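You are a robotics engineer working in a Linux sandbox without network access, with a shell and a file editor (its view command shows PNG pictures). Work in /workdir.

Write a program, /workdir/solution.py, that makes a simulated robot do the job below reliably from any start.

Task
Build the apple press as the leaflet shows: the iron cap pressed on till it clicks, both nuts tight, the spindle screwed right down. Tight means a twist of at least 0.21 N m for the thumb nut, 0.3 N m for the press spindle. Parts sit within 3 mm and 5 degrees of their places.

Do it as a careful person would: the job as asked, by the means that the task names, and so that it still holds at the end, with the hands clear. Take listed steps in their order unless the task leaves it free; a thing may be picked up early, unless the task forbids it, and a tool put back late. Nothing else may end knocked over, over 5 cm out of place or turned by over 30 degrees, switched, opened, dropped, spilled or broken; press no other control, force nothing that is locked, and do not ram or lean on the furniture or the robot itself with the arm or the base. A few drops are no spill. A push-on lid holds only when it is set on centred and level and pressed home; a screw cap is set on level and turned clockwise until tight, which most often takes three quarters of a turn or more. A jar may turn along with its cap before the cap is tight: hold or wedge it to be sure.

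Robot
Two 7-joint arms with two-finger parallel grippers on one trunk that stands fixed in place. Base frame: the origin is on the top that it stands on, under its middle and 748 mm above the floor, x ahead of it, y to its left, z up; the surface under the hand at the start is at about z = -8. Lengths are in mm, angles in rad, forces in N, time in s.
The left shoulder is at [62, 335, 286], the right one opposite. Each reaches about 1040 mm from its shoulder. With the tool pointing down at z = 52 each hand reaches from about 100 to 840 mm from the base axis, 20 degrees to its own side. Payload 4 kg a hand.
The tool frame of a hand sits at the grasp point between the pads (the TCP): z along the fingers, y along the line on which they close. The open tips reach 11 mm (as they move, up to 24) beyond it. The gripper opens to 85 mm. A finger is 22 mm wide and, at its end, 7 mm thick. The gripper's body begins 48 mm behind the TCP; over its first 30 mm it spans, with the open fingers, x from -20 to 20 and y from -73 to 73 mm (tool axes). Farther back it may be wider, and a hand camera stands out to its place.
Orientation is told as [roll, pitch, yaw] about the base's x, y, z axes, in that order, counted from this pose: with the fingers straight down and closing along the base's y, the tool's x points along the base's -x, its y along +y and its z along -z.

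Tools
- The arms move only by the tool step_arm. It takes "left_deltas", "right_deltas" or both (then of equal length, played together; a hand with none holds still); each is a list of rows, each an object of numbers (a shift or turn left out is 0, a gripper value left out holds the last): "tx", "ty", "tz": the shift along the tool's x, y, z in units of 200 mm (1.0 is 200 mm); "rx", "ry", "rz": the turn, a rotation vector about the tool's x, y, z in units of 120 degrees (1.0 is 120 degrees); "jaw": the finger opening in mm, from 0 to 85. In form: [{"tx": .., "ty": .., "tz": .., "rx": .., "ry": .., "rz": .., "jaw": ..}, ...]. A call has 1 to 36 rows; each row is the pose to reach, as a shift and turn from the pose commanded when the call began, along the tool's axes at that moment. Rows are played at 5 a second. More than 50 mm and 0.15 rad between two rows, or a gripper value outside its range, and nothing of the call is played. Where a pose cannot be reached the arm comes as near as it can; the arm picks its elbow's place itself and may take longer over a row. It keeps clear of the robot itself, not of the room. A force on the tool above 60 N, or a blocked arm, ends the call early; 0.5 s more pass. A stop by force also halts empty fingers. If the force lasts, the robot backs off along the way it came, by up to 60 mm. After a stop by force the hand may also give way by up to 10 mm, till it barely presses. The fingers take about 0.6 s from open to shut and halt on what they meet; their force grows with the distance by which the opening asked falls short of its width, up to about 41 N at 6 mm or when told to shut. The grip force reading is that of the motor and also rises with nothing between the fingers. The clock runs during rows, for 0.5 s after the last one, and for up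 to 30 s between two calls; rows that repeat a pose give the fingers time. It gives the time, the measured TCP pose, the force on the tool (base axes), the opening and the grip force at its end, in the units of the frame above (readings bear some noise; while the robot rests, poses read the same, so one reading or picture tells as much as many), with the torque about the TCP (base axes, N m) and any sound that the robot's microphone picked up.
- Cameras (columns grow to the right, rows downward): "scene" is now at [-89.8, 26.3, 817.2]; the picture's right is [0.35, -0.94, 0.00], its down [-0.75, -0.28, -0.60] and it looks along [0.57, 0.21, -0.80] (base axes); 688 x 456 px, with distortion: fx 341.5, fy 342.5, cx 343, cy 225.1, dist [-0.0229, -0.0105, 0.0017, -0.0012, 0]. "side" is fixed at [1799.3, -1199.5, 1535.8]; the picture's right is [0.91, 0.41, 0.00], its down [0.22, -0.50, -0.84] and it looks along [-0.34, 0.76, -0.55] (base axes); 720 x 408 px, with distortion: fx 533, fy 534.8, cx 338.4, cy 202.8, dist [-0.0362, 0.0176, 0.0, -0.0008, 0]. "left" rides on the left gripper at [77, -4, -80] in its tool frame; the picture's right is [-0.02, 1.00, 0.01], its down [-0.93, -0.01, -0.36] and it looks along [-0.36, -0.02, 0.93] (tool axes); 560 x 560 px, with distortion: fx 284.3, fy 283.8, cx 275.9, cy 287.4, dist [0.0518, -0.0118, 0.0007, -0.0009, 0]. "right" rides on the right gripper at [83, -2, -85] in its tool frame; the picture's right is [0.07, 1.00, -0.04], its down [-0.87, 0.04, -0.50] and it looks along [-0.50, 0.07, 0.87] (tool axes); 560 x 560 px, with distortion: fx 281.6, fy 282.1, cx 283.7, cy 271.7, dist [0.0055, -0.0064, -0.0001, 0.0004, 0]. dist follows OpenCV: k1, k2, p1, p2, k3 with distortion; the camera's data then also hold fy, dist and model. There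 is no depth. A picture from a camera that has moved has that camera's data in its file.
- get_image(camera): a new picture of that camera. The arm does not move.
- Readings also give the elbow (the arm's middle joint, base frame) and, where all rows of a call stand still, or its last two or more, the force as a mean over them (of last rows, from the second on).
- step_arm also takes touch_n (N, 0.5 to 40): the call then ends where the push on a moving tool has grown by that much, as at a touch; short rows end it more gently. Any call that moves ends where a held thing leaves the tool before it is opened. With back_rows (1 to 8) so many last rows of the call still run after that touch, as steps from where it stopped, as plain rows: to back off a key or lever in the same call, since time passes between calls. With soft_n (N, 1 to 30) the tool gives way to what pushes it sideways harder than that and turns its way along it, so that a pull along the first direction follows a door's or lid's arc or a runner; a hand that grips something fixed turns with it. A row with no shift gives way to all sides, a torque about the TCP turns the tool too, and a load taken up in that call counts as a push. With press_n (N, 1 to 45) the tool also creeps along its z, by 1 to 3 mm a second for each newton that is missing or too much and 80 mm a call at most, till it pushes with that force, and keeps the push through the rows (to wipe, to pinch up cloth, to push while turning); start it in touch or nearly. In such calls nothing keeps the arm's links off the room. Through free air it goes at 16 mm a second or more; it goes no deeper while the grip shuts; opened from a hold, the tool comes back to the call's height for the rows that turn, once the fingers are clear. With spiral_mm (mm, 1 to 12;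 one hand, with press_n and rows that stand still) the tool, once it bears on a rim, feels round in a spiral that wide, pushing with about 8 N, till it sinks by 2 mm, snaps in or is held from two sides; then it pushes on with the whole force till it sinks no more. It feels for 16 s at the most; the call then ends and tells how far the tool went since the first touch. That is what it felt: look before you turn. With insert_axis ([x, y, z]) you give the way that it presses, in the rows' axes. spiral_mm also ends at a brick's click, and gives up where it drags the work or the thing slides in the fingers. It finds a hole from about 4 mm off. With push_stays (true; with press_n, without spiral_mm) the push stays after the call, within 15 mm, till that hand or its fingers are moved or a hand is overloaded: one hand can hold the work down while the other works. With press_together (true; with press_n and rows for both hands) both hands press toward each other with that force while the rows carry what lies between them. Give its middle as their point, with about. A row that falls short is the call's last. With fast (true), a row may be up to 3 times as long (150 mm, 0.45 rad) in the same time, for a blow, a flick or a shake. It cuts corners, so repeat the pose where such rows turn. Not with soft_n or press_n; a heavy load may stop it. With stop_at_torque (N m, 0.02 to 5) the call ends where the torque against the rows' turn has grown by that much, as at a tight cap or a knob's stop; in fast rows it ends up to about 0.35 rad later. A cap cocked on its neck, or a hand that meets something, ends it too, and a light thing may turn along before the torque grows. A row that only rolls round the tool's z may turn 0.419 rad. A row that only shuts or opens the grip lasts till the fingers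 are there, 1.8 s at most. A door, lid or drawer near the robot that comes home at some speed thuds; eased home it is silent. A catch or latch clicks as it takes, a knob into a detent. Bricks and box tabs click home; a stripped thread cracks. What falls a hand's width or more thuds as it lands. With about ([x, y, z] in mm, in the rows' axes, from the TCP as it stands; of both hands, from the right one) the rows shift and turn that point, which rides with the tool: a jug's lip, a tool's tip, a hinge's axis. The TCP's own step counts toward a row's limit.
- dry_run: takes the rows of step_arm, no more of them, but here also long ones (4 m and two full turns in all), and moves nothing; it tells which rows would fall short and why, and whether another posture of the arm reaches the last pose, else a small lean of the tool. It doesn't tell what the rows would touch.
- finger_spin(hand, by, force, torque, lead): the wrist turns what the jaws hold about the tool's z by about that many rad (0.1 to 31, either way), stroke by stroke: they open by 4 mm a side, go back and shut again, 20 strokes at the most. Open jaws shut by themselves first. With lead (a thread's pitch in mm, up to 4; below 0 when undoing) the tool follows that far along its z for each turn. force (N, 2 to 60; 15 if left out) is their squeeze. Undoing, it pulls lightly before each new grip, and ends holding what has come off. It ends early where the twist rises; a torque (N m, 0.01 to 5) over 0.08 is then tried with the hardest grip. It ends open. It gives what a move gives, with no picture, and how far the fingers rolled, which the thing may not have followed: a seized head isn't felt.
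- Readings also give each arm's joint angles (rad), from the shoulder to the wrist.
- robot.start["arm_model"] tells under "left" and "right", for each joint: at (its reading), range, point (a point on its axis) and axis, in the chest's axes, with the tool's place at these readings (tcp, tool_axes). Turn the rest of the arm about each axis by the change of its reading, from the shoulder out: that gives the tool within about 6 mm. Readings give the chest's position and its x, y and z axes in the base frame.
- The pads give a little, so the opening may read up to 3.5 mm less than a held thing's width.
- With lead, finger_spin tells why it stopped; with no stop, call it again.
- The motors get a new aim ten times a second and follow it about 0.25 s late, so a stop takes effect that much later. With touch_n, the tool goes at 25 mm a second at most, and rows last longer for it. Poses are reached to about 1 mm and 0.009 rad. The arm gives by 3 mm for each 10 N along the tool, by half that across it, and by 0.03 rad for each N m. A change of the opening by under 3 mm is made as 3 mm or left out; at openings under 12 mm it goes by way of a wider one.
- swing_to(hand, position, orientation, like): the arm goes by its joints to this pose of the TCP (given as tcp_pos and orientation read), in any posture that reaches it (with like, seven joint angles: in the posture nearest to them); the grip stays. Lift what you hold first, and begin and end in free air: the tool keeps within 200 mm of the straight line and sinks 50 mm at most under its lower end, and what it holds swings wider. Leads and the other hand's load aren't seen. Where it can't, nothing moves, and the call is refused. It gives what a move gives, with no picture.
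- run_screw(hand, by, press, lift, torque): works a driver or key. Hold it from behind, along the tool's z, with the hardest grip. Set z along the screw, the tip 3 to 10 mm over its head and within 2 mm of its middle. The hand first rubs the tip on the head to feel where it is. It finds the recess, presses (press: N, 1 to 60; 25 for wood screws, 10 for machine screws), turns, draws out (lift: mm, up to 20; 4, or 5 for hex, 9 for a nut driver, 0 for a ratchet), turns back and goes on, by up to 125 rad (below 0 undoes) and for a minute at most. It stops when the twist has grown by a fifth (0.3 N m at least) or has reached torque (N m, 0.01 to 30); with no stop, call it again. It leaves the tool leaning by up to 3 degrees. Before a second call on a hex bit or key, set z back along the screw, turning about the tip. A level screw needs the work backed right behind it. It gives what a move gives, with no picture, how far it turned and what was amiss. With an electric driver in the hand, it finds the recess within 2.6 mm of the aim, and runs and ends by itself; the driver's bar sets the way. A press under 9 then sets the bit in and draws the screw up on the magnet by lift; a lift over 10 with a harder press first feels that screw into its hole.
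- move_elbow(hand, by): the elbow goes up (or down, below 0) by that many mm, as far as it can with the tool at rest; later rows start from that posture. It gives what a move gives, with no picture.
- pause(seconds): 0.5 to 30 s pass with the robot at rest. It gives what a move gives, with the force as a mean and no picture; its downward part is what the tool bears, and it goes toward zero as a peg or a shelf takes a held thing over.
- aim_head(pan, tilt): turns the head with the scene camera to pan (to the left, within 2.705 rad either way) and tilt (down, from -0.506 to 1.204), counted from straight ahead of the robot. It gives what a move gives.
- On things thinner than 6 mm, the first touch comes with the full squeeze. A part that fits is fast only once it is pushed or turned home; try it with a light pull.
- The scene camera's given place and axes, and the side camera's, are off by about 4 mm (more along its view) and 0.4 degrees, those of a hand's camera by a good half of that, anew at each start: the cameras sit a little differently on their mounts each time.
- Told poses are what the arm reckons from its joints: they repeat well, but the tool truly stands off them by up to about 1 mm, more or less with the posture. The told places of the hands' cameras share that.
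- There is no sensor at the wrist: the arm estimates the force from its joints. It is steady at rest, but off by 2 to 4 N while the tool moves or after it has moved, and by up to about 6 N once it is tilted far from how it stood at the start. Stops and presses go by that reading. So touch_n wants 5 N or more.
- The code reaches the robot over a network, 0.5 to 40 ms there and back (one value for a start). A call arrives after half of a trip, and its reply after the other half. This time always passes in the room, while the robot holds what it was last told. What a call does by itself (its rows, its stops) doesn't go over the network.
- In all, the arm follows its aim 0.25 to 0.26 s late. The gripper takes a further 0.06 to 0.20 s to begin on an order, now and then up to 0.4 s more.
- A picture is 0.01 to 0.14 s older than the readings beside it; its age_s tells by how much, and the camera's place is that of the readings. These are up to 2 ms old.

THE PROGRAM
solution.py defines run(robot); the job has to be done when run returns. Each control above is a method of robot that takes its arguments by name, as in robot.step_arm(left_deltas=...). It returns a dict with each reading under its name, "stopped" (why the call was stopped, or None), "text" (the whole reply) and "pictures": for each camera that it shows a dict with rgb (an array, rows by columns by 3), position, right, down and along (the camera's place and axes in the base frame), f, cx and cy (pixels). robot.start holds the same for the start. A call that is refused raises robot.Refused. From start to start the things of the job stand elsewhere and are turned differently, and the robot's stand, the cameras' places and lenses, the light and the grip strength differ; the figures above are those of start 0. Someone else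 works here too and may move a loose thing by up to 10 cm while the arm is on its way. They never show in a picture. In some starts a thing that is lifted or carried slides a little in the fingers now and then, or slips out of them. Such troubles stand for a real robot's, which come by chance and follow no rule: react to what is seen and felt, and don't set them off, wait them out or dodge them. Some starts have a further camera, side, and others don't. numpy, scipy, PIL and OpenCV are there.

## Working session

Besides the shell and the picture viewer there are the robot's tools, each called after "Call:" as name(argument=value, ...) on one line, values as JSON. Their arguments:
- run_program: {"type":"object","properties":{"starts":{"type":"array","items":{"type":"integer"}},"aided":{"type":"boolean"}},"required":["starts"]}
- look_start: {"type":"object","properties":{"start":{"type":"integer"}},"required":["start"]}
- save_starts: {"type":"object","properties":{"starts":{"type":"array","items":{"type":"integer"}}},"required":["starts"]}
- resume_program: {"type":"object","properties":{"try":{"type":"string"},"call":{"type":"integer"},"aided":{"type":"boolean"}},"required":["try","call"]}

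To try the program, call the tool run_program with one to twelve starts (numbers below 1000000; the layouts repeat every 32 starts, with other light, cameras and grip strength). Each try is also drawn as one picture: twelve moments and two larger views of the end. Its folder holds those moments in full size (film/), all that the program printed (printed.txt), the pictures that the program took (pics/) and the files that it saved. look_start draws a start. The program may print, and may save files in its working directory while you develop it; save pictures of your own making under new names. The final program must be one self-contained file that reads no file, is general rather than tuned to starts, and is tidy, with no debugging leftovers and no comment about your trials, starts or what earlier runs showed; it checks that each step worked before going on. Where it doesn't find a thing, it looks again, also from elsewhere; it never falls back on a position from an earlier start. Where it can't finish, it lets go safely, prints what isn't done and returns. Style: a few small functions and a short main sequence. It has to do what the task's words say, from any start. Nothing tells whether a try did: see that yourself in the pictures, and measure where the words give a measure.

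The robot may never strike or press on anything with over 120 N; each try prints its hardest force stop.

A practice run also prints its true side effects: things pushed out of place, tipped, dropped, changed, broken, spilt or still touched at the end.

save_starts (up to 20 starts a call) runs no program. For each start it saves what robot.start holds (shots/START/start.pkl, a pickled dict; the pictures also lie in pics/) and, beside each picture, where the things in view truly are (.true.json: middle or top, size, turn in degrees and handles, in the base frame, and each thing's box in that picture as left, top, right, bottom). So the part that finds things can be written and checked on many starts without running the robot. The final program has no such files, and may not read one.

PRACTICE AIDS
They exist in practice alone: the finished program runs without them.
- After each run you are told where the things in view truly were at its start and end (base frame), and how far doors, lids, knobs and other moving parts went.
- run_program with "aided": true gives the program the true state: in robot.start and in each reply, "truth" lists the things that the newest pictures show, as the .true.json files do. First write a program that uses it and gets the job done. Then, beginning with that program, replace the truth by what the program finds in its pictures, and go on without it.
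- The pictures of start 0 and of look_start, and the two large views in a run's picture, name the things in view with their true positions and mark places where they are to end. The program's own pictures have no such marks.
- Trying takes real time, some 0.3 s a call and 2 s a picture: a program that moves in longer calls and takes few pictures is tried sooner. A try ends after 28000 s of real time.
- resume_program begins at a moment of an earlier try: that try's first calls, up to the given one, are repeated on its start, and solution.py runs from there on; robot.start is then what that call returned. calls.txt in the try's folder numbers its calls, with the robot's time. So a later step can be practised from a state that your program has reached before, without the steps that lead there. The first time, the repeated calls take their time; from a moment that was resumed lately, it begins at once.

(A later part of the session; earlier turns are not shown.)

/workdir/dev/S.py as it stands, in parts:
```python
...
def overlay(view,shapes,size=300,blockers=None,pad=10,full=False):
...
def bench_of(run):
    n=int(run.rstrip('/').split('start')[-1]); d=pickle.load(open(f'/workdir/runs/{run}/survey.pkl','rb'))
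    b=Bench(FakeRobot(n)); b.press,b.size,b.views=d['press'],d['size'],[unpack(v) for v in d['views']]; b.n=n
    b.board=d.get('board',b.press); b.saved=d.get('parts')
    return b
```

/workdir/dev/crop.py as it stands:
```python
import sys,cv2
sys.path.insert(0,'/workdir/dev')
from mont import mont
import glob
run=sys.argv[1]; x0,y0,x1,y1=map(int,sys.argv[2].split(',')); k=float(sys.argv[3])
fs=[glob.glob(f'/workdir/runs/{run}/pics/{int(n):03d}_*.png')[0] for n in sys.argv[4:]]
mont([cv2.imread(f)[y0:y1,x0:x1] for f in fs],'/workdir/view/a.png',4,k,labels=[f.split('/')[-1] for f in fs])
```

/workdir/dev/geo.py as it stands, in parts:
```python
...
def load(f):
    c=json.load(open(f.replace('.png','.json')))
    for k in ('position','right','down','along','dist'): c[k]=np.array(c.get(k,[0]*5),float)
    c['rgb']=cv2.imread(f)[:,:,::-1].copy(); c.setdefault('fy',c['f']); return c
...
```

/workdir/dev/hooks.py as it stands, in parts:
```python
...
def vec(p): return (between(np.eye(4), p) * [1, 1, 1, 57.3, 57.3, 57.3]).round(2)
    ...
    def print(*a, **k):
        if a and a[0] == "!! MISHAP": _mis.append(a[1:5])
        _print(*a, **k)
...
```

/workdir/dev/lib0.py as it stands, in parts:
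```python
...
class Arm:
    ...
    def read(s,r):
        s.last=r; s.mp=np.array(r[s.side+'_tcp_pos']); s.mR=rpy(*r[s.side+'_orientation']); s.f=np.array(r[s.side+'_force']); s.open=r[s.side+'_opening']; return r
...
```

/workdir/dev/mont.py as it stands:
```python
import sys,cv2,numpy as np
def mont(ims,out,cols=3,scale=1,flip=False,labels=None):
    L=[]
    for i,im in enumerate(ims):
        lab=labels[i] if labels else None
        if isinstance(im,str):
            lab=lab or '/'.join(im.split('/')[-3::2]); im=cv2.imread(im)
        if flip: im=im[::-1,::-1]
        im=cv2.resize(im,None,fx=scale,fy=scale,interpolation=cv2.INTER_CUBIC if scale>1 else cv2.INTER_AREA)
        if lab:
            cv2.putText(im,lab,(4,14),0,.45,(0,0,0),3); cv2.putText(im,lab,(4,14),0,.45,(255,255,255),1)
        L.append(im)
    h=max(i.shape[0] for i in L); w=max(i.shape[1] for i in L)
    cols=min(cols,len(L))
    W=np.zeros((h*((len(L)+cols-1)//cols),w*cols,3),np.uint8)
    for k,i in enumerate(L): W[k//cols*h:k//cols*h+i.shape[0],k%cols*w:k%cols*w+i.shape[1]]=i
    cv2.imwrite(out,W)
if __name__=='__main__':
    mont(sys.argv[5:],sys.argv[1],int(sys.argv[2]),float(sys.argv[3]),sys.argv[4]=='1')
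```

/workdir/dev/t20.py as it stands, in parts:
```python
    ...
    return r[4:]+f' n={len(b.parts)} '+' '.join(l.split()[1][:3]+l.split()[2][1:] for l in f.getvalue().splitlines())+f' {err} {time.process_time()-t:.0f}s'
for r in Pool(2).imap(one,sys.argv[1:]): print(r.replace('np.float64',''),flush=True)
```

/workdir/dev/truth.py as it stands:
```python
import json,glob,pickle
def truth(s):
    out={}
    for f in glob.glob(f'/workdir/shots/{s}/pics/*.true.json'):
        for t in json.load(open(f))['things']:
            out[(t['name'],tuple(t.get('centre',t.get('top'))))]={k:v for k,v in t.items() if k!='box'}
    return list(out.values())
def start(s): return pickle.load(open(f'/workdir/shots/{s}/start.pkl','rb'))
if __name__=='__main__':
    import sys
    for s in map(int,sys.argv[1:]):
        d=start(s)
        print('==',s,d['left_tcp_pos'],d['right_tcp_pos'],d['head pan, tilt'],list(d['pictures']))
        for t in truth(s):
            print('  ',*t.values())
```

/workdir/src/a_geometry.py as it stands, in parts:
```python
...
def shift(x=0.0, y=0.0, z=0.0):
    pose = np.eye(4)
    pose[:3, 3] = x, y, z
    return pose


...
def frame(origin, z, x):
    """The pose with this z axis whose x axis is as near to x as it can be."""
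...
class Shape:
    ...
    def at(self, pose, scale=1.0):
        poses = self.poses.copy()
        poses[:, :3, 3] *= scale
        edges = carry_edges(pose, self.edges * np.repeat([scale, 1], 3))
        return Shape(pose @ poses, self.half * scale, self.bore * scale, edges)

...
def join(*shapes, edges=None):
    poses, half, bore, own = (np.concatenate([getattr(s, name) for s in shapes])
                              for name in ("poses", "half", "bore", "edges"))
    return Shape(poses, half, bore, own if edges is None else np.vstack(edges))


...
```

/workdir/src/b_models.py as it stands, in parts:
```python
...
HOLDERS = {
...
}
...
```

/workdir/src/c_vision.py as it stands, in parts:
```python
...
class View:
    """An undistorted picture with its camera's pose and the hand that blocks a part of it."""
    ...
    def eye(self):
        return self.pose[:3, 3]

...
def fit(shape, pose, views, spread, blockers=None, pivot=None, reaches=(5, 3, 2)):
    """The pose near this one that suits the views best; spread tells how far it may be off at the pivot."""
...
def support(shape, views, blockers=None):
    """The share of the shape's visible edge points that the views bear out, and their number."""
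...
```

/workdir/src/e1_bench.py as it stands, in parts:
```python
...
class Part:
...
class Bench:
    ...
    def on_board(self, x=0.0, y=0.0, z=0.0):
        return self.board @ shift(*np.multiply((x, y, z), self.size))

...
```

View /workdir/view/a.png

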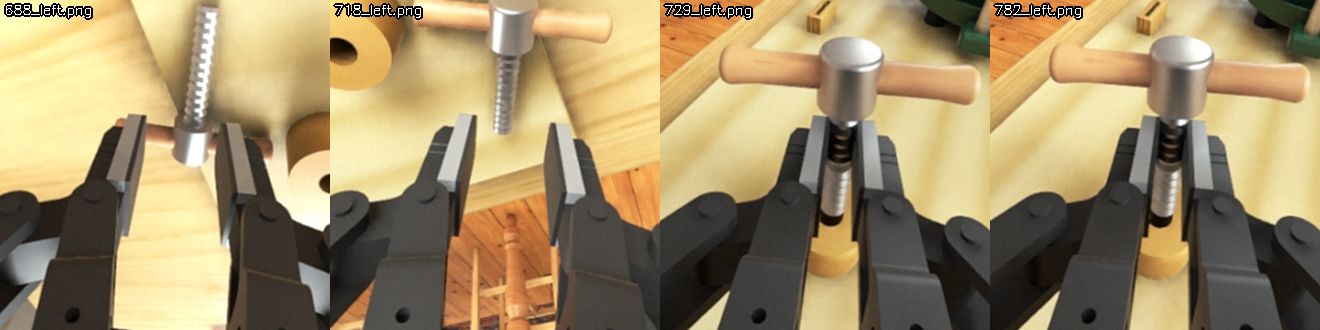

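```bash
cd /workdir/dev && cat >> S.py <<'E'
import json
from PIL import Image
def pic(run,n):
    f=glob.glob(f'/workdir/runs/{run}/pics/{int(n):03d}_*.png')[0]
    d=json.load(open(f[:-3]+'json')); d['rgb']=np.array(Image.open(f).convert('RGB'))
    return View(d,pickle.load(open(f'/workdir/runs/{run}/survey.pkl','rb'))['errors']['right' in f])
E
cat > t21.py <<'E'
from S import *
r='019_start35'; b=bench_of(r); h=HOLDERS['spindle'][0]; c=shift(65,325); sh=h.at(inv(c)).at(np.eye(4),b.size); p0=b.on_board(65,325)
q=fit(sh,p0,b.views,(3,3,.5,0,0,0),reaches=(8,5,3,2)); print(vec(inv(p0)@q),support(sh.at(q),b.views),support(sh.at(p0),b.views))
V=[pic(r,k) for k in (688,718,729,782)]; q2=fit(sh,p0,V[:2],(3,3,.5,0,0,0),reaches=(8,5,3,2)); print(vec(inv(p0)@q2))
sp=Part('spindle',np.eye(4),b.size); P=[p for k,p,_ in b.saved if k=='spindle'][0]
ims=[overlay(V[0],[sh.at(p0),sp.shape.at(P)],330),overlay(V[1],[sh.at(p0),sp.shape.at(P)],330)]
for v in V[2:]:
    c=[fit(sp.shape,shift(dx,dy,44+dz)@frame(p0[:3,3],Z,v.pose[:3,0]),[v],(3,3,3,.05,.05,.1),pivot=p0@shift(z=100),reaches=(8,5,3,2)) for dx in(-4,0,4) for dy in (-4,0,4) for dz in (-3,3)]
    s=max(c,key=lambda q:support(sp.shape.at(q),[v])[0]); print(vec(inv(p0)@s),support(sp.shape.at(s),[v]),(inv(p0)@v.pose)[:3,3])
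    ims.append(overlay(v,[sh.at(p0),sp.shape.at(s)],330))
mont(ims,'../view/a.png',4)
E
python3 t21.py | sed 's/np.float64//g'
```

```text
[ 0.08 -0.21 -0.98  0.    0.    0.  ] ((0.5621628817420594), 953) ((0.4983595546258472), 945)
[ 0.66 -0.75  0.36  0.    0.    0.  ]
[   0.29    1.91   44.01   -0.74    8.51 -160.94] ((0.6296918061371602), 142) [-20.07  75.36 188.05]
[   0.29    2.31   45.21   -1.01    9.36 -160.06] ((0.6293092680745691), 142) [-19.74  75.74 188.64]
```

View /workdir/view/a.png

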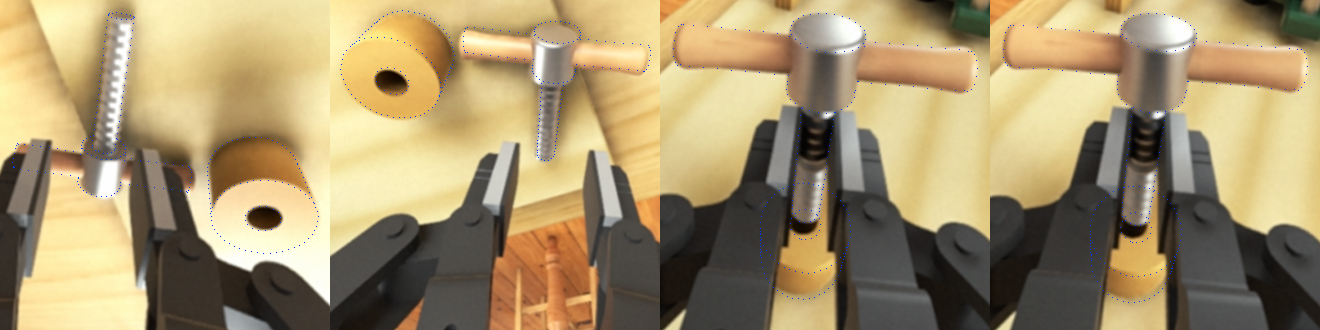

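```bash
cd /workdir && cat > dev/stats.py <<'E'
import sys,re,glob,collections,numpy as np
num=lambda s:[float(x) for x in re.findall(r'-?\d+\.?\d*',s)]
S=collections.defaultdict(list)
for f in sorted(sum((glob.glob(f'/workdir/runs/{a}*/printed.txt') for a in sys.argv[1:]),[])):
    out=[]; kind=None
    for l in open(f):
        w=l.split()
        if not w: continue
        if w[0]=='==': kind=w[1]; side=w[2][0]
        elif w[0]=='hold':
            v=num(l); S[kind,'hold'].append(v[6])
            if np.linalg.norm(v[:3])>1.5 or np.linalg.norm(v[3:6])>1.5: out.append(f"{kind}{side.upper()} x{v[0]:.1f} z{v[2]:.1f} r{v[4]:.1f} ({v[6]}/{v[7]})")
        elif w[0] in('pregrasp','host','seated'): S[kind,w[0]].append(num(l)[6])
        elif len(w)>1 and w[1]=='spiral': out.append(kind+side.upper()+':spiral')
        elif w[0]=='probe': out.append(kind+side.upper()+':probe')
    print(f.split('/')[3][4:],'; '.join(out))
for t in ('pregrasp','hold','host','seated'):
    print(t,' '.join(f"{k[0]} {' '.join('%.2f'%x for x in sorted(v)[:2])}~{np.median(v):.2f}".replace('0.','.') for k,v in S.items() if k[1]==t))
E
python3 dev/stats.py 019; ls runs/019_start35/pics/*.png | sed -n 19,30p | sed 's/.*\///' | tr '\n' ' '; grep -h "click" runs/019*/printed.txt | cut -c1-80; grep -h -B1 "seated" runs/019*/printed.txt | grep -o ".\{50\} *seated.*" | sed 's/  */ /g'
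```

```text
start32 staveL:spiral; hoopL x-1.6 z-1.0 r-0.2 (0.79/0.6)
start33 sieveL:spiral; staveL x1.4 z3.1 r0.0 (0.7/0.65); staveL:spiral; staveL x0.4 z3.1 r-2.2 (0.68/0.57); staveL:spiral; staveL x0.0 z-0.5 r3.5 (0.65/0.64); spindleL x-2.5 z3.3 r-3.2 (0.32/0.27); spindleL x-2.9 z3.3 r-3.4 (0.36/0.31)
start34 sieveR x2.4 z-3.5 r-3.0 (0.71/0.65); sieveR:spiral; sieveR x-2.3 z0.4 r-4.0 (0.7/0.59)
start35 sieveL x0.0 z0.1 r-4.2 (0.62/0.53); ringL x4.3 z5.7 r-4.1 (0.22/0.14); ringL x3.8 z6.4 r-3.0 (0.12/0.1); staveL:spiral; staveL x0.9 z-0.1 r2.0 (0.67/0.67); staveL:spiral; staveL x0.7 z-2.4 r-2.9 (0.71/0.65); staveL:spiral; hoopL x1.7 z-0.7 r-0.4 (0.78/0.78); spindleL x0.5 z3.0 r-3.8 (0.57/0.28); spindleL:spiral; spindleL x-0.2 z5.6 r-3.4 (0.56/0.14); spindleL:spiral
start36 staveL:spiral; staveR x1.5 z0.3 r-0.4 (0.79/0.74)
start39 staveL:spiral; hoopL x2.6 z-2.0 r-0.6 (0.77/0.63); capL x-1.9 z0.7 r4.7 (0.47/0.4)
pregrasp sieve .58 .61~.67 ring .74 .75~.84 stave .27 .49~.67 hoop .75 .81~.82 plunger .57 .61~.61 cap .65 .69~.69 beam .77 .78~.79 nut .54 .56~.59 spindle .26 .43~.46
hold sieve .62 .69~.71 ring .12 .22~.85 stave .63 .65~.76 hoop .77 .78~.79 plunger .62 .70~.71 cap .47 .54~.58 beam .73 .75~.76 nut .65 .66~.68 spindle .11 .17~.36
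host sieve .87 .87~.89 ring .81 .82~.84 stave .54 .54~.73 hoop .60 .60~.65 plunger .57 .61~.62 cap .59 .63~.64 beam .58 .58~.58 nut .56 .56~.61 spindle .30 .33~.46
seated sieve .62 .68~.73 ring .84 .84~.86 stave .35 .40~.72 hoop .78 .81~.81 plunger .59 .63~.63 cap .57 .61~.62 beam .71 .72~.73 spindle .33 .33~.33
063_right.png 066_right.png 072_left.png 077_left.png 081_left.png 088_left.png 095_left.png 098_left.png 104_left.png 107_left.png 113_left.png 117_left.png  544.3 click 158.8  f [-4.3  0.1 25.2] t [-0.3   0.35  0.14] o 0.0 31.2 ['heard:
 573.4 click 159.0  f [-3.   1.5 14.3] t [-0.03  0.01  0.13] o 0.0 28.7 ['heard:
 742.5 click 158.8  f [-6.2  3.3 25.8] t [0.01 0.17 0.13] o 0.0 22.4 ['heard: sn
 623.7 click 159.0  f [-6.6  2.7 26. ] t [-0.12  0.07  0.05] o 0.0 26.8 ['heard:
 0.05 0.07 0.13 0.04 0.17 0.31 0.33 0.20 0.58 0.54 seated [ 0.1 0.26 -0.26 -0.06 -0.19 0. ] (0.58, 70)
 0.11 0.39 0.36 0.43 0.55 0.31 0.44 0.36 0.48 0.69 seated [ 0.14 0.37 -0.04 -0.2 0.33 -0. ] (0.65, 72)
 0.37 0.39 0.32 0.38 0.47 0.42 0.37 0.22 0.53 0.56 seated [ 0.26 0.34 0.14 0.13 -0.16 0.26] (0.35, 98)
 -0.01 -0.07 -0.19 -0.18 -0.14 0.04 0.08 0.46 0.52 seated [ 0.06 -0.09 -0.17 0.13 -0.11 -0. ] (0.6, 76)
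14 -0.07 -0.09 -0.03 0.08 0.08 0.21 0.24 0.38 0.46 seated [-0.26 -0.04 -0.4 0.01 -0. -0. ] (0.55, 72)
 0.08 0.00 0.09 0.16 0.28 0.31 0.45 0.35 0.43 0.46 seated [-0.18 -0.12 0.19 -0.06 -0.1 0. ] (0.55, 71)
```

```bash
cd /workdir && python3 - <<'E'
import re,glob,numpy as np
num=lambda s:[float(x) for x in re.findall(r'-?\d+\.?\d*',s)]
for f in sorted(glob.glob('/workdir/runs/019*/printed.txt')):
    for i,blk in enumerate(open(f).read().split('\n== ')[1:]):
        if blk.startswith(('spindle','ring')): continue
        L=blk.split('\n'); H=[num(l) for l in L if l.strip().startswith('hold')]
        if 'spiral' in blk or any(np.linalg.norm(v[:3])>1.5 or np.linalg.norm(v[3:6])>1.5 for v in H) or blk.count('seated')>1:
            o=[]
            for l in L[1:]:
                w=l.split()
                if not w: continue
                if w[0] in('hold','down'): v=num(l); o.append(f"{w[0]}({v[0]:.1f} {v[1]:.1f} {v[2]:.1f}"+(f" r{v[4]:.1f})" if w[0]=='hold' else ')'))
                if w[0]=='seated': o.append(f"s{num(l)[6]}")
                if 'spiral' in l: o.append('SP')
            print(f.split('/')[3][9:],i,L[0][:10],*o)
E
python3 dev/crop.py 019_start35 130,200,430,500 1.1 072 077 088 095
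```

```text
32 6 stave left hold(0.5 -0.1 -0.6 r0.2) down(-0.4 0.1 17.0) SP down(-1.6 0.1 -0.4) s0.69
32 12 hoop left  hold(-1.6 0.6 -1.0 r-0.2) down(0.5 0.1 5.4) s0.85
33 0 sieve left hold(0.8 0.0 0.3 r-0.5) down(-0.2 0.1 20.5) SP down(-0.5 -0.2 1.3) s0.72
33 2 stave left hold(1.4 -0.1 3.1 r0.0) down(-0.3 0.1 -0.6) s0.64
33 3 stave left hold(0.1 0.0 -0.0 r0.2) down(-0.4 -0.7 18.2) SP down(-0.4 -0.4 0.8) s0.6
33 9 stave left hold(0.4 0.0 3.1 r-2.2) down(-0.1 0.9 19.1) SP down(-0.3 0.5 18.4) hold(0.0 -0.2 -0.5 r3.5) down(0.1 -0.3 -0.1) s0.35 s0.68
34 0 sieve righ hold(2.4 -0.1 -3.5 r-3.0) down(-0.1 0.8 22.8) SP down(-9.4 4.6 22.2) hold(-2.3 -0.0 0.4 r-4.0) down(-0.2 -0.0 1.5) s0.68
35 0 sieve left hold(0.0 -0.0 0.1 r-4.2) down(-0.1 -0.1 0.1) s0.62
35 4 stave left hold(-0.8 -0.3 -0.5 r-0.1) down(-0.2 0.8 18.8) SP down(-0.7 -0.3 1.1) s0.72
35 9 stave left hold(0.9 -0.5 -0.1 r2.0) down(0.4 -0.3 19.6) SP down(0.1 -1.0 18.5) hold(0.7 0.1 -2.4 r-2.9) down(0.2 -0.7 21.3) SP down(-3.2 0.0 2.2) s0.65
35 13 hoop left  hold(1.7 0.1 -0.7 r-0.4) down(0.8 0.3 4.4) s0.81
36 2 stave left hold(-0.3 0.1 -1.4 r-0.1) down(-0.1 0.1 -0.3) s0.4 s0.69
36 3 stave left hold(0.1 -0.1 -0.1 r-0.2) down(-0.5 -0.5 18.6) SP down(-0.9 0.9 0.8) s0.5
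36 11 stave righ hold(1.5 -0.2 0.3 r-0.4) down(0.7 0.1 -0.1)
39 11 stave left hold(0.4 -0.2 -0.3 r0.2) down(-0.2 -1.0 19.0) SP down(-0.7 -0.8 1.2) s0.71
39 14 hoop left  hold(2.6 0.3 -2.0 r-0.6) down(0.3 -0.7 6.1) s0.82
39 16 cap left 6 hold(-1.9 -0.2 0.7 r4.7) down(0.1 -0.0 -0.5) s0.64
```

View /workdir/view/a.png

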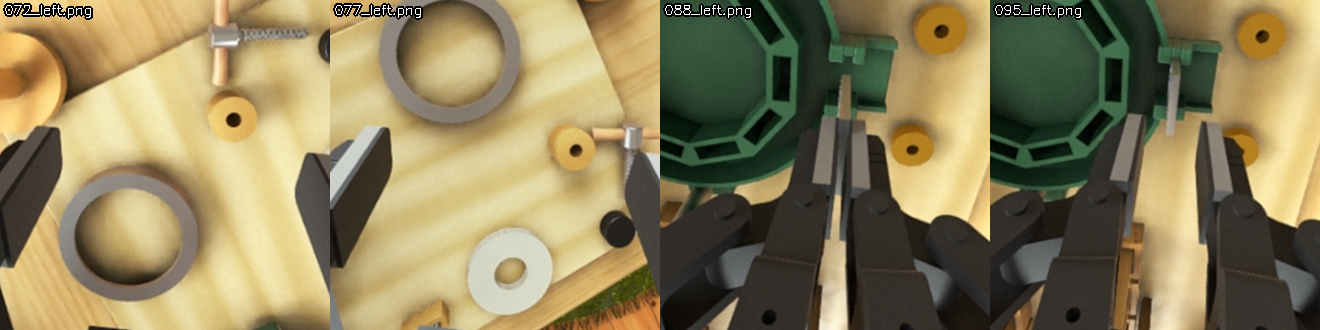

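```bash
cd /workdir && python3 - <<'E'
import glob,cv2,sys
sys.path.insert(0,'dev')
from mont import mont
def P(r): return sorted(glob.glob(f'runs/019_start{r}/pics/*.png'),key=lambda f:int(f.split('/')[-1].split('_')[0]))
def after(r): return [f for f in P(r) if not f.split('/')[-1].startswith('000')][18:]
a=after(33); b=after(34); c=after(35)
fs=[a[2*3+1],a[9*3+1],a[9*3+2],a[4*3+1],b[1],b[2],c[3],c[4]]
mont([cv2.imread(f)[220:460,170:390] for f in fs],'view/a.png',4,1.5,labels=[f.split('/')[1][9:]+' '+f.split('/')[-1] for f in fs])
E
```

```text
(no output)
```

View /workdir/view/a.png

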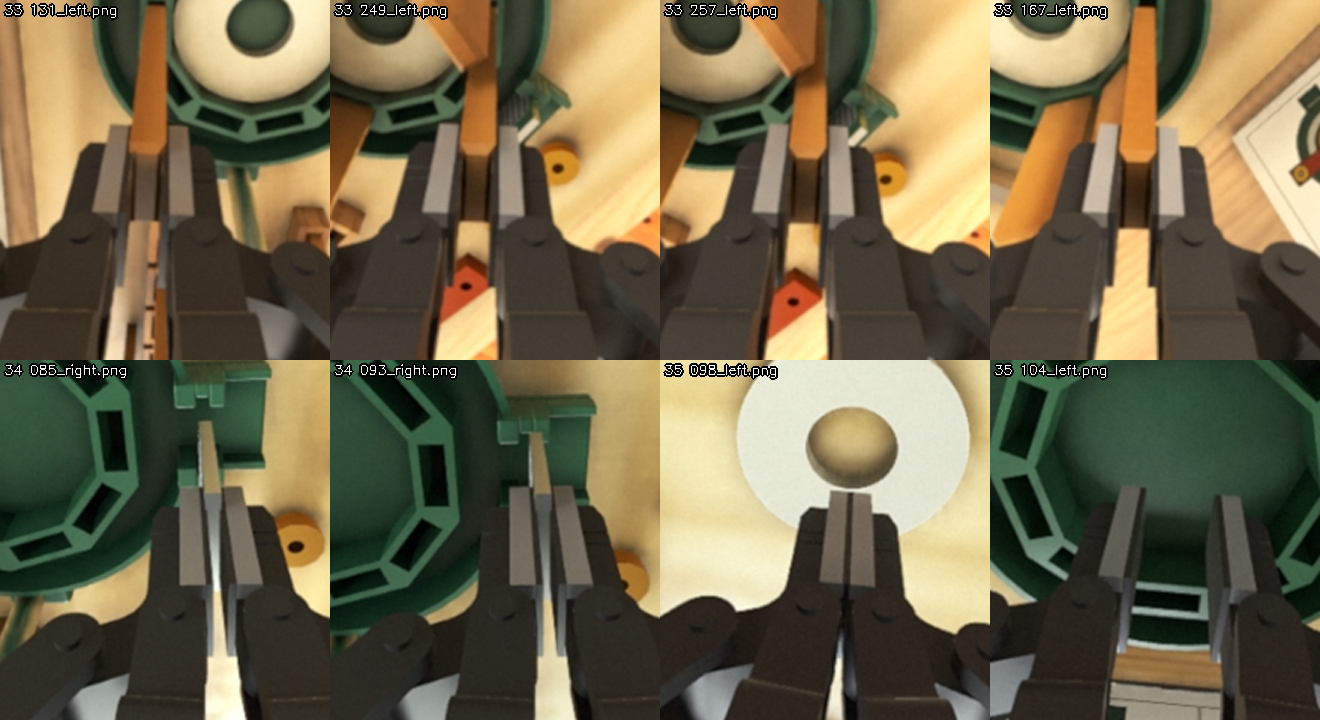

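```bash
cd /workdir && ls && wc -l src/*.py dev/*.py && cat build.sh && cat src/a_geometry.py src/b_models.py
```

```text
__pycache__
build.sh
dev
pics
runs
shots
solution.py
src
src_old1
start0
view
   180 src/a_geometry.py
   131 src/b_models.py
   198 src/c_vision.py
   186 src/d_arm.py
   135 src/e1_bench.py
    84 src/e2_search.py
    78 src/e3_survey.py
   102 src/f1_planning.py
   191 src/f2_handling.py
    85 src/g_main.py
    33 dev/S.py
     7 dev/crop.py
    32 dev/geo.py
    44 dev/hooks.py
    41 dev/lib0.py
    41 dev/meas1.py
    18 dev/meas2.py
    36 dev/meas3.py
    12 dev/meas4.py
    23 dev/meas5.py
    22 dev/mkstate.py
    19 dev/mont.py
    18 dev/state.py
    18 dev/stats.py
    15 dev/t1.py
    22 dev/t10.py
     8 dev/t11.py
    11 dev/t12.py
    11 dev/t13.py
    12 dev/t14.py
    21 dev/t15.py
    17 dev/t16.py
    29 dev/t17.py
     3 dev/t18.py
    13 dev/t19.py
    10 dev/t2.py
    12 dev/t20.py
    11 dev/t21.py
    18 dev/t3.py
     4 dev/t4.py
    22 dev/t5.py
     8 dev/t6.py
    11 dev/t7.py
     5 dev/t8.py
     6 dev/t9.py
    15 dev/truth.py
    37 dev/x1.py
    38 dev/x2.py
    25 dev/x3.py
     6 dev/x4.py
    29 dev/x5.py
    14 dev/x6.py
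  2167 total
#!/bin/bash
cd /workdir; cat src/*.py "$@" > solution.py; python3 -m py_compile solution.py
"""Builds the apple press with two arms and their hand cameras.

Every part is a small model of boxes and tubes.  The models' edges are fitted to
the pictures to find the parts, on the table and in the fingers, and the same
models tell which grips and ways are free.  Lengths are in mm, angles in rad.
"""
import copy
import itertools
import re
from collections import namedtuple
from functools import lru_cache

import cv2
import numpy as np
from numpy.linalg import inv, norm
from scipy.spatial.transform import Rotation

X, Y, Z = np.eye(3)
PI = np.pi
DEG = PI / 180


class Failed(Exception):
    """A step did not work."""


# ---------------------------------------------------------------- geometry

def unit(v):
    return v / np.maximum(norm(v, axis=-1, keepdims=True), 1e-9)


def shift(x=0.0, y=0.0, z=0.0):
    pose = np.eye(4)
    pose[:3, 3] = x, y, z
    return pose


def turn(rotvec):
    pose = np.eye(4)
    pose[:3, :3] = cv2.Rodrigues(np.asarray(rotvec, float))[0]
    return pose


def frame(origin, z, x):
    """The pose with this z axis whose x axis is as near to x as it can be."""
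    z = unit(np.asarray(z, float))
    y = unit(np.cross(z, x))
    pose = shift(*origin)
    pose[:3, :3] = np.c_[np.cross(y, z), y, z]
    return pose


def carry(pose, points):
    return np.asarray(points) @ pose[:3, :3].T + pose[:3, 3]


def nudged(pose, step):
    """The pose shifted by step[:3] and turned on the spot by step[3:6]."""
    new = turn(step[3:6]) @ pose
    new[:3, 3] = pose[:3, 3] + step[:3]
    return new


def between(a, b):
    """The step that nudges pose a into pose b."""
    return np.r_[b[:3, 3] - a[:3, 3], Rotation.from_matrix(b[:3, :3] @ a[:3, :3].T).as_rotvec()]


def line(a, b):
    """Rows of (point, direction) along a straight edge."""
    a, b = np.asarray(a, float), np.asarray(b, float)
    count = int(np.clip(norm(b - a) / 3, 2, 20))
    along = (np.arange(count)[:, None] + 0.8) / (count + 0.6)
    return np.hstack([a + (b - a) * along, np.tile(unit(b - a), (count, 1))])


def loop(corners):
    return np.vstack([line(a, b) for a, b in zip(corners, np.roll(corners, 1, 0))])


def oblong(x, y, z):
    return np.array([(x, y, z), (-x, y, z), (-x, -y, z), (x, -y, z)])


def circle(radius, z):
    a = np.linspace(0, 2 * PI, int(np.clip(2.5 * radius, 16, 72)), endpoint=False)
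    return np.c_[radius * np.cos(a), radius * np.sin(a), z + 0 * a, -np.sin(a), np.cos(a), 0 * a]


def carry_edges(pose, edges):
    return np.hstack([carry(pose, edges[:, :3]), edges[:, 3:] @ pose[:3, :3].T])


class Shape:
    """Boxes and tubes (pose, half sizes, bore; a box has a bore below 0) with their sharp edges."""

    def __init__(self, poses, half, bore, edges):
        self.poses, self.half, self.bore, self.edges = map(np.asarray, (poses, half, bore, edges))

    def at(self, pose, scale=1.0):
        poses = self.poses.copy()
        poses[:, :3, 3] *= scale
        edges = carry_edges(pose, self.edges * np.repeat([scale, 1], 3))
        return Shape(pose @ poses, self.half * scale, self.bore * scale, edges)

    def local(self, points):
        return (np.atleast_2d(points) - self.poses[:, None, :3, 3]) @ self.poses[:, :3, :3]

    def outline(self, eye):
        """The sharp edges, and the flanks of the tubes as they show from the eye."""
        edges = [self.edges]
        for pose, half, bore, (seen,) in zip(self.poses, self.half, self.bore, self.local(eye)):
            if bore >= 0 and norm(seen[:2]) > 1.2 * half[0]:
                for side in (-1, 1):
                    a = np.arctan2(seen[1], seen[0]) + side * np.arccos(half[0] / norm(seen[:2]))
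                    flank = half * (np.cos(a), np.sin(a), 1)
                    edges.append(line(*carry(pose, [flank * (1, 1, -1), flank])))
        return np.vstack(edges)

    def hides(self, points, eye):
        """Which of the points the eye cannot see for this shape."""
        p = self.local(points)
        d = self.local(eye) - p + 1e-7
        half, bore = self.half[:, None] - 0.25, self.bore[:, None]
        ends = (-half - p) / d, (half - p) / d
        enter, leave = np.minimum(*ends).max(2).clip(0), np.maximum(*ends).min(2).clip(None, 1)
        a, b, c = ((u[..., :2] * v[..., :2]).sum(2) for u, v in ((d, d), (p, d), (p, p)))
        outer, inner = (np.sqrt(np.maximum(b * b - a * (c - r * r), 0)) for r in (half[..., 0], bore + 0.25))
        enter = np.where(bore < 0, enter, np.maximum(enter, (-b - outer) / a))
        leave = np.where(bore < 0, leave, np.minimum(leave, (-b + outer) / a))
        in_bore = (bore > 0) & (enter > (-b - inner) / a) & (leave < (-b + inner) / a)
        return ((enter < leave) & ~in_bore).any(0)

    def distance(self, points):
        """How far each point is from the shape; below 0 inside it."""
        p = np.abs(self.local(points))
        out = p - self.half[:, None]
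        tubes = self.bore >= 0
        radius, bore = np.hypot(p[tubes, :, 0], p[tubes, :, 1]), self.bore[tubes, None]
        out[tubes, :, 0] = radius - self.half[tubes, :1]
        out[tubes, :, 1] = np.where(bore > 0, bore - radius, -np.inf)
        return (norm(out.clip(0), axis=2) + out.max(2).clip(None, 0)).min(0)


def join(*shapes, edges=None):
    poses, half, bore, own = (np.concatenate([getattr(s, name) for s in shapes])
                              for name in ("poses", "half", "bore", "edges"))
    return Shape(poses, half, bore, own if edges is None else np.vstack(edges))


def box(size, middle=(0, 0, 0)):
    x, y, z = half = np.divide(size, 2)
    top, foot = oblong(x, y, z), oblong(x, y, -z)
    edges = np.vstack([loop(top), loop(foot), *map(line, top, foot)])
    return Shape([np.eye(4)], [half], [-1.0], edges).at(shift(*middle))


def tube(radius, low, high, bore=0.0):
    z = (high - low) / 2
    edges = np.vstack([circle(r, end) for r in (radius, bore) if r for end in (z, -z)])
    return Shape([np.eye(4)], [(radius, radius, z)], [bore], edges).at(shift(z=low + z))


def gap(a, b, far=40.0):
    """The least distance between two shapes, or far if it is more than that."""
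    least = far
    for solid, other in ((a, b), (b, a)):
        points = other.edges[:, :3]
        middle, extent = solid.poses[:, :3, 3], (np.abs(solid.poses[:, :3, :3]) @ solid.half[..., None])[..., 0]
        low, high = middle - extent - far, middle + extent + far
        points = points[((points > low.min(0)) & (points < high.max(0))).all(1)]
        if len(points):
            near = ((low < points.max(0)) & (high > points.min(0))).all(1)
            if near.any():
                part = Shape(solid.poses[near], solid.half[near], solid.bore[near], ())
                least = min(least, part.distance(points).min())
    return least


# ---------------------------------------------------------------- models
# The press's frame lies on the board under its middle: x to the spout, the posts along y.
# All measures are at size 1; the kit's true size is measured on the press.

FLOOR, RIM, SOCKET, GROOVE = 28, 48, 54, 88
POST, SHOULDER, STUD_TOP = 96, 174, 202
BOARD_THICKNESS = 12


def press_shape():
    corners = (np.arange(10) + 0.5) * PI / 5
    decagon = np.c_[np.cos(corners), np.sin(corners), 0 * corners] / np.cos(PI / 10)
    socket = loop(oblong(4.75, 13.25, RIM) + SOCKET * X)
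    bowl = np.vstack([circle(85.9, 44), circle(82.8, 44)])
    posts = [tube(*size).at(shift(y=y)) for y in (POST, -POST)
             for size in ((7, 30, SHOULDER), (4, SHOULDER, STUD_TOP))]
    guides = [box((17.5, 8.8, 26), (86.8, y, RIM - 13)) for y in (17.3, -17.3)]
    edges = [loop(decagon * r + RIM * Z) for r in (45.9, 62.1)]
    edges += [carry_edges(turn(Z * k * PI / 5), socket) for k in range(10)]
    edges += [bowl[bowl[:, 0] < 79], *(p.edges for p in posts), *(g.edges[g.edges[:, 2] > RIM - 1] for g in guides)]
    return join(tube(86, 22, 44, 82.8), tube(83, 22, FLOOR), tube(62, FLOOR, RIM, 47), *posts, *guides,
                box((30, 226, 16), (0, 0, 22)), box((30, 40, 12), (95, 0, 28)), edges=edges)


def stave_shape():
    body, core = box((25.8, 9, 111), (0, 0, 57.5)), box((21.8, 5, 115), (0, 0, 57.5))
    return join(body, core, edges=[body.edges, *(loop(oblong(10.9, 2.5, z)) for z in (0, 115))])


def beam_shape():
    bar, bush = box((225, 29.6, 14), (0, 0, 7)), tube(14, 14, 22, 6.2)
    holes = [carry_edges(shift(x=x), circle(4.5, z)) for x in (POST, -POST) for z in (0, 14)]
    return join(bar, bush, edges=[bar.edges, bush.edges, *holes])


def spindle_shape():
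    handle = tube(6.15, -43.2, 43.2).at(shift(z=76.2) @ turn(Y * PI / 2))
    return join(tube(10.8, 64, 85.5), tube(5.6, 0, 64), handle)


def tip_reach(opening):
    """How far the finger tips stand beyond the TCP."""
    return np.sqrt(57.15 ** 2 - (opening / 2 - 5.5) ** 2) - 32.8


def finger_shape(opening):
    y, z = opening / 2, tip_reach(opening)

    def link(a, b, width, thickness):
        a, b = np.r_[0, a], np.r_[0, b]
        return box((width, thickness, norm(b - a) + 10)).at(frame((a + b) / 2, b - a, X))

    return join(box((22, 6.8, 37.5), (0, y + 3.4, z - 18.75)), box((16, 6, 36), (0, y + 9.6, z - 23.5)),
                link((y + 7, z - 45), (y + 26, z - 51), 27, 12), link((y + 7, z - 47), (13, -80), 39, 12),
                link((y + 26, z - 49), (55 + y / 8, -60 - y * 0.65), 27, 13))


@lru_cache(maxsize=200)
def hand_shape(opening):
    finger = finger_shape(opening)
    hand = join(finger, finger.at(turn(Z * PI)), box((32, 50, 54), (0, 0, -75)), box((32, 76, 40), (0, 0, -83)),
                tube(39, -200, -99), tube(50, -360, -200), box((24, 40, 42), (-47, 0, -101)),
                box((44, 40, 40), (85, -3, -98)), box((50, 96, 70), (60, 0, -143)))
    return join(hand, edges=[hand.edges[::3]])


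PRESS = press_shape()
BOARD = box((338, 792, BOARD_THICKNESS), (34, 2, -BOARD_THICKNESS / 2))
TABLE = box((3000, 3000, 40), (0, 0, -BOARD_THICKNESS - 20))
HOLDERS = {
    "sieve": [box((16, 46, 16), (160, 115, 8))],
    "stave": [box((23, 40, 18), (x, -171.5 - 46 * k, 9)) for k in range(5) for x in (65, -40)],
    "spindle": [tube(20, 0, 30, 6.7).at(shift(65, 325))],
}
FIXTURES = join(*itertools.chain(*HOLDERS.values()))
SHAPES = {
    "sieve": box((33, 4, 44), (0, 0, 22)),
    "ring": tube(45, 0, 8.8, 17.8),
    "stave": stave_shape(),
    "hoop": join(tube(65.5, 0, 17, 62), tube(65, 14, 17, 50.8),
                 edges=[circle(65.5, 0), circle(65.5, 17), circle(50.8, 17), circle(50.8, 14)]),
    "plunger": join(tube(45, 0, 16), tube(14, 16, 116)),
    "cap": tube(17.9, 0, 14.6),
    "beam": beam_shape(),
    "nut": join(tube(14.7, 4, 14, 4), tube(9, 0, 4, 4)),
    "spindle": spindle_shape(),
}
PITCHES = {"nut": 1.25, "spindle": 5}
COUNTS = {"stave": 10, "nut": 2}
OBLONG = ("sieve", "stave", "beam", "spindle")

# How a part can rest, as turns from the way it stands in the press.
RESTS = {"sieve": [0 * X, X * PI / 2], "ring": [0 * X], "stave": [0 * X, X * PI / 2, Y * PI / 2], "hoop": [0 * X],
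         "plunger": [0 * X, X * 1.87], "cap": [0 * X, X * PI / 2], "beam": [0 * X, X * PI / 2],
         "nut": [0 * X, X * PI / 2, X * PI], "spindle": [0 * X, X * 1.49]}

# Brightness, redness and yellowness beside the board's, in the order in which the parts are looked for.
TINTS = {"hoop": (0.11, -0.07, -0.18), "beam": (-0.3, 0.54, -0.2), "ring": (0.36, -0.12, -0.23),
         "plunger": (-0.05, 0.13, 0.15), "stave": (-0.36, 0.21, 0.11), "cap": (-0.72, -0.08, -0.24),
         "nut": (-0.26, 0.15, 0.62), "spindle": (0.03, -0.06, -0.18), "sieve": (0.05, -0.06, -0.18)}

# Where a part can be pinched: height, distance from its axis, width, the fingers' headings, and how awkward it is.
ROUND, FACES, EDGES = np.arange(20) * PI / 10, (0, PI), (PI / 2, -PI / 2)
PINCHES = {
    "sieve": [(40, 0, 4, FACES, 0), (36, 0, 33, EDGES, 2)],
    "ring": [(12.5, 0, 0, ROUND, 0), (7, 31, 28, ROUND, 2)],
    "stave": [(105, 0, 9, FACES, 0), (102, 0, 25.8, EDGES, 2)],
    "hoop": [(17, 57.5, 16, ROUND, 0)],
    "plunger": [(102, 0, 28, ROUND, 0)],
    "cap": [(12.5, 0, 35.8, ROUND, 0)],
    "beam": [(12.5, 0, 29.6, FACES, 0)],
    "nut": [(13.5, 0, 29, ROUND, 0)],
    "spindle": [(78, 0, 21.8, FACES, 0), (44, 0, 11.5, EDGES, 1), (26, 0, 11.5, EDGES, 3), (8, 0, 11.5, EDGES, 5)],
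}
Grip = namedtuple("Grip", "pose width free shut cost")


@lru_cache(maxsize=None)
def grips(kind, size):
    """The ways to hold a part.  A pinch of width 0 spreads the fingers in a hole instead."""
    found = []
    for height, radius, width, headings, cost in PINCHES[kind]:
        width *= size
        tilts = np.arange(-120, 121, 15) * DEG if width else [0]
        openings = (width, width + 17, 0) if width else (0, 0, 19)
        for heading, tilt, depth in itertools.product(headings, tilts, (10, 6, 3, 0, -3, -6)):
            pose = turn(Z * heading) @ shift(0, radius * size, height * size) @ turn(X * PI) @ turn(Y * tilt)
            found.append(Grip(pose @ shift(z=depth - tip_reach(width)), *openings, cost + (10 - depth) / 3))
    return found
```

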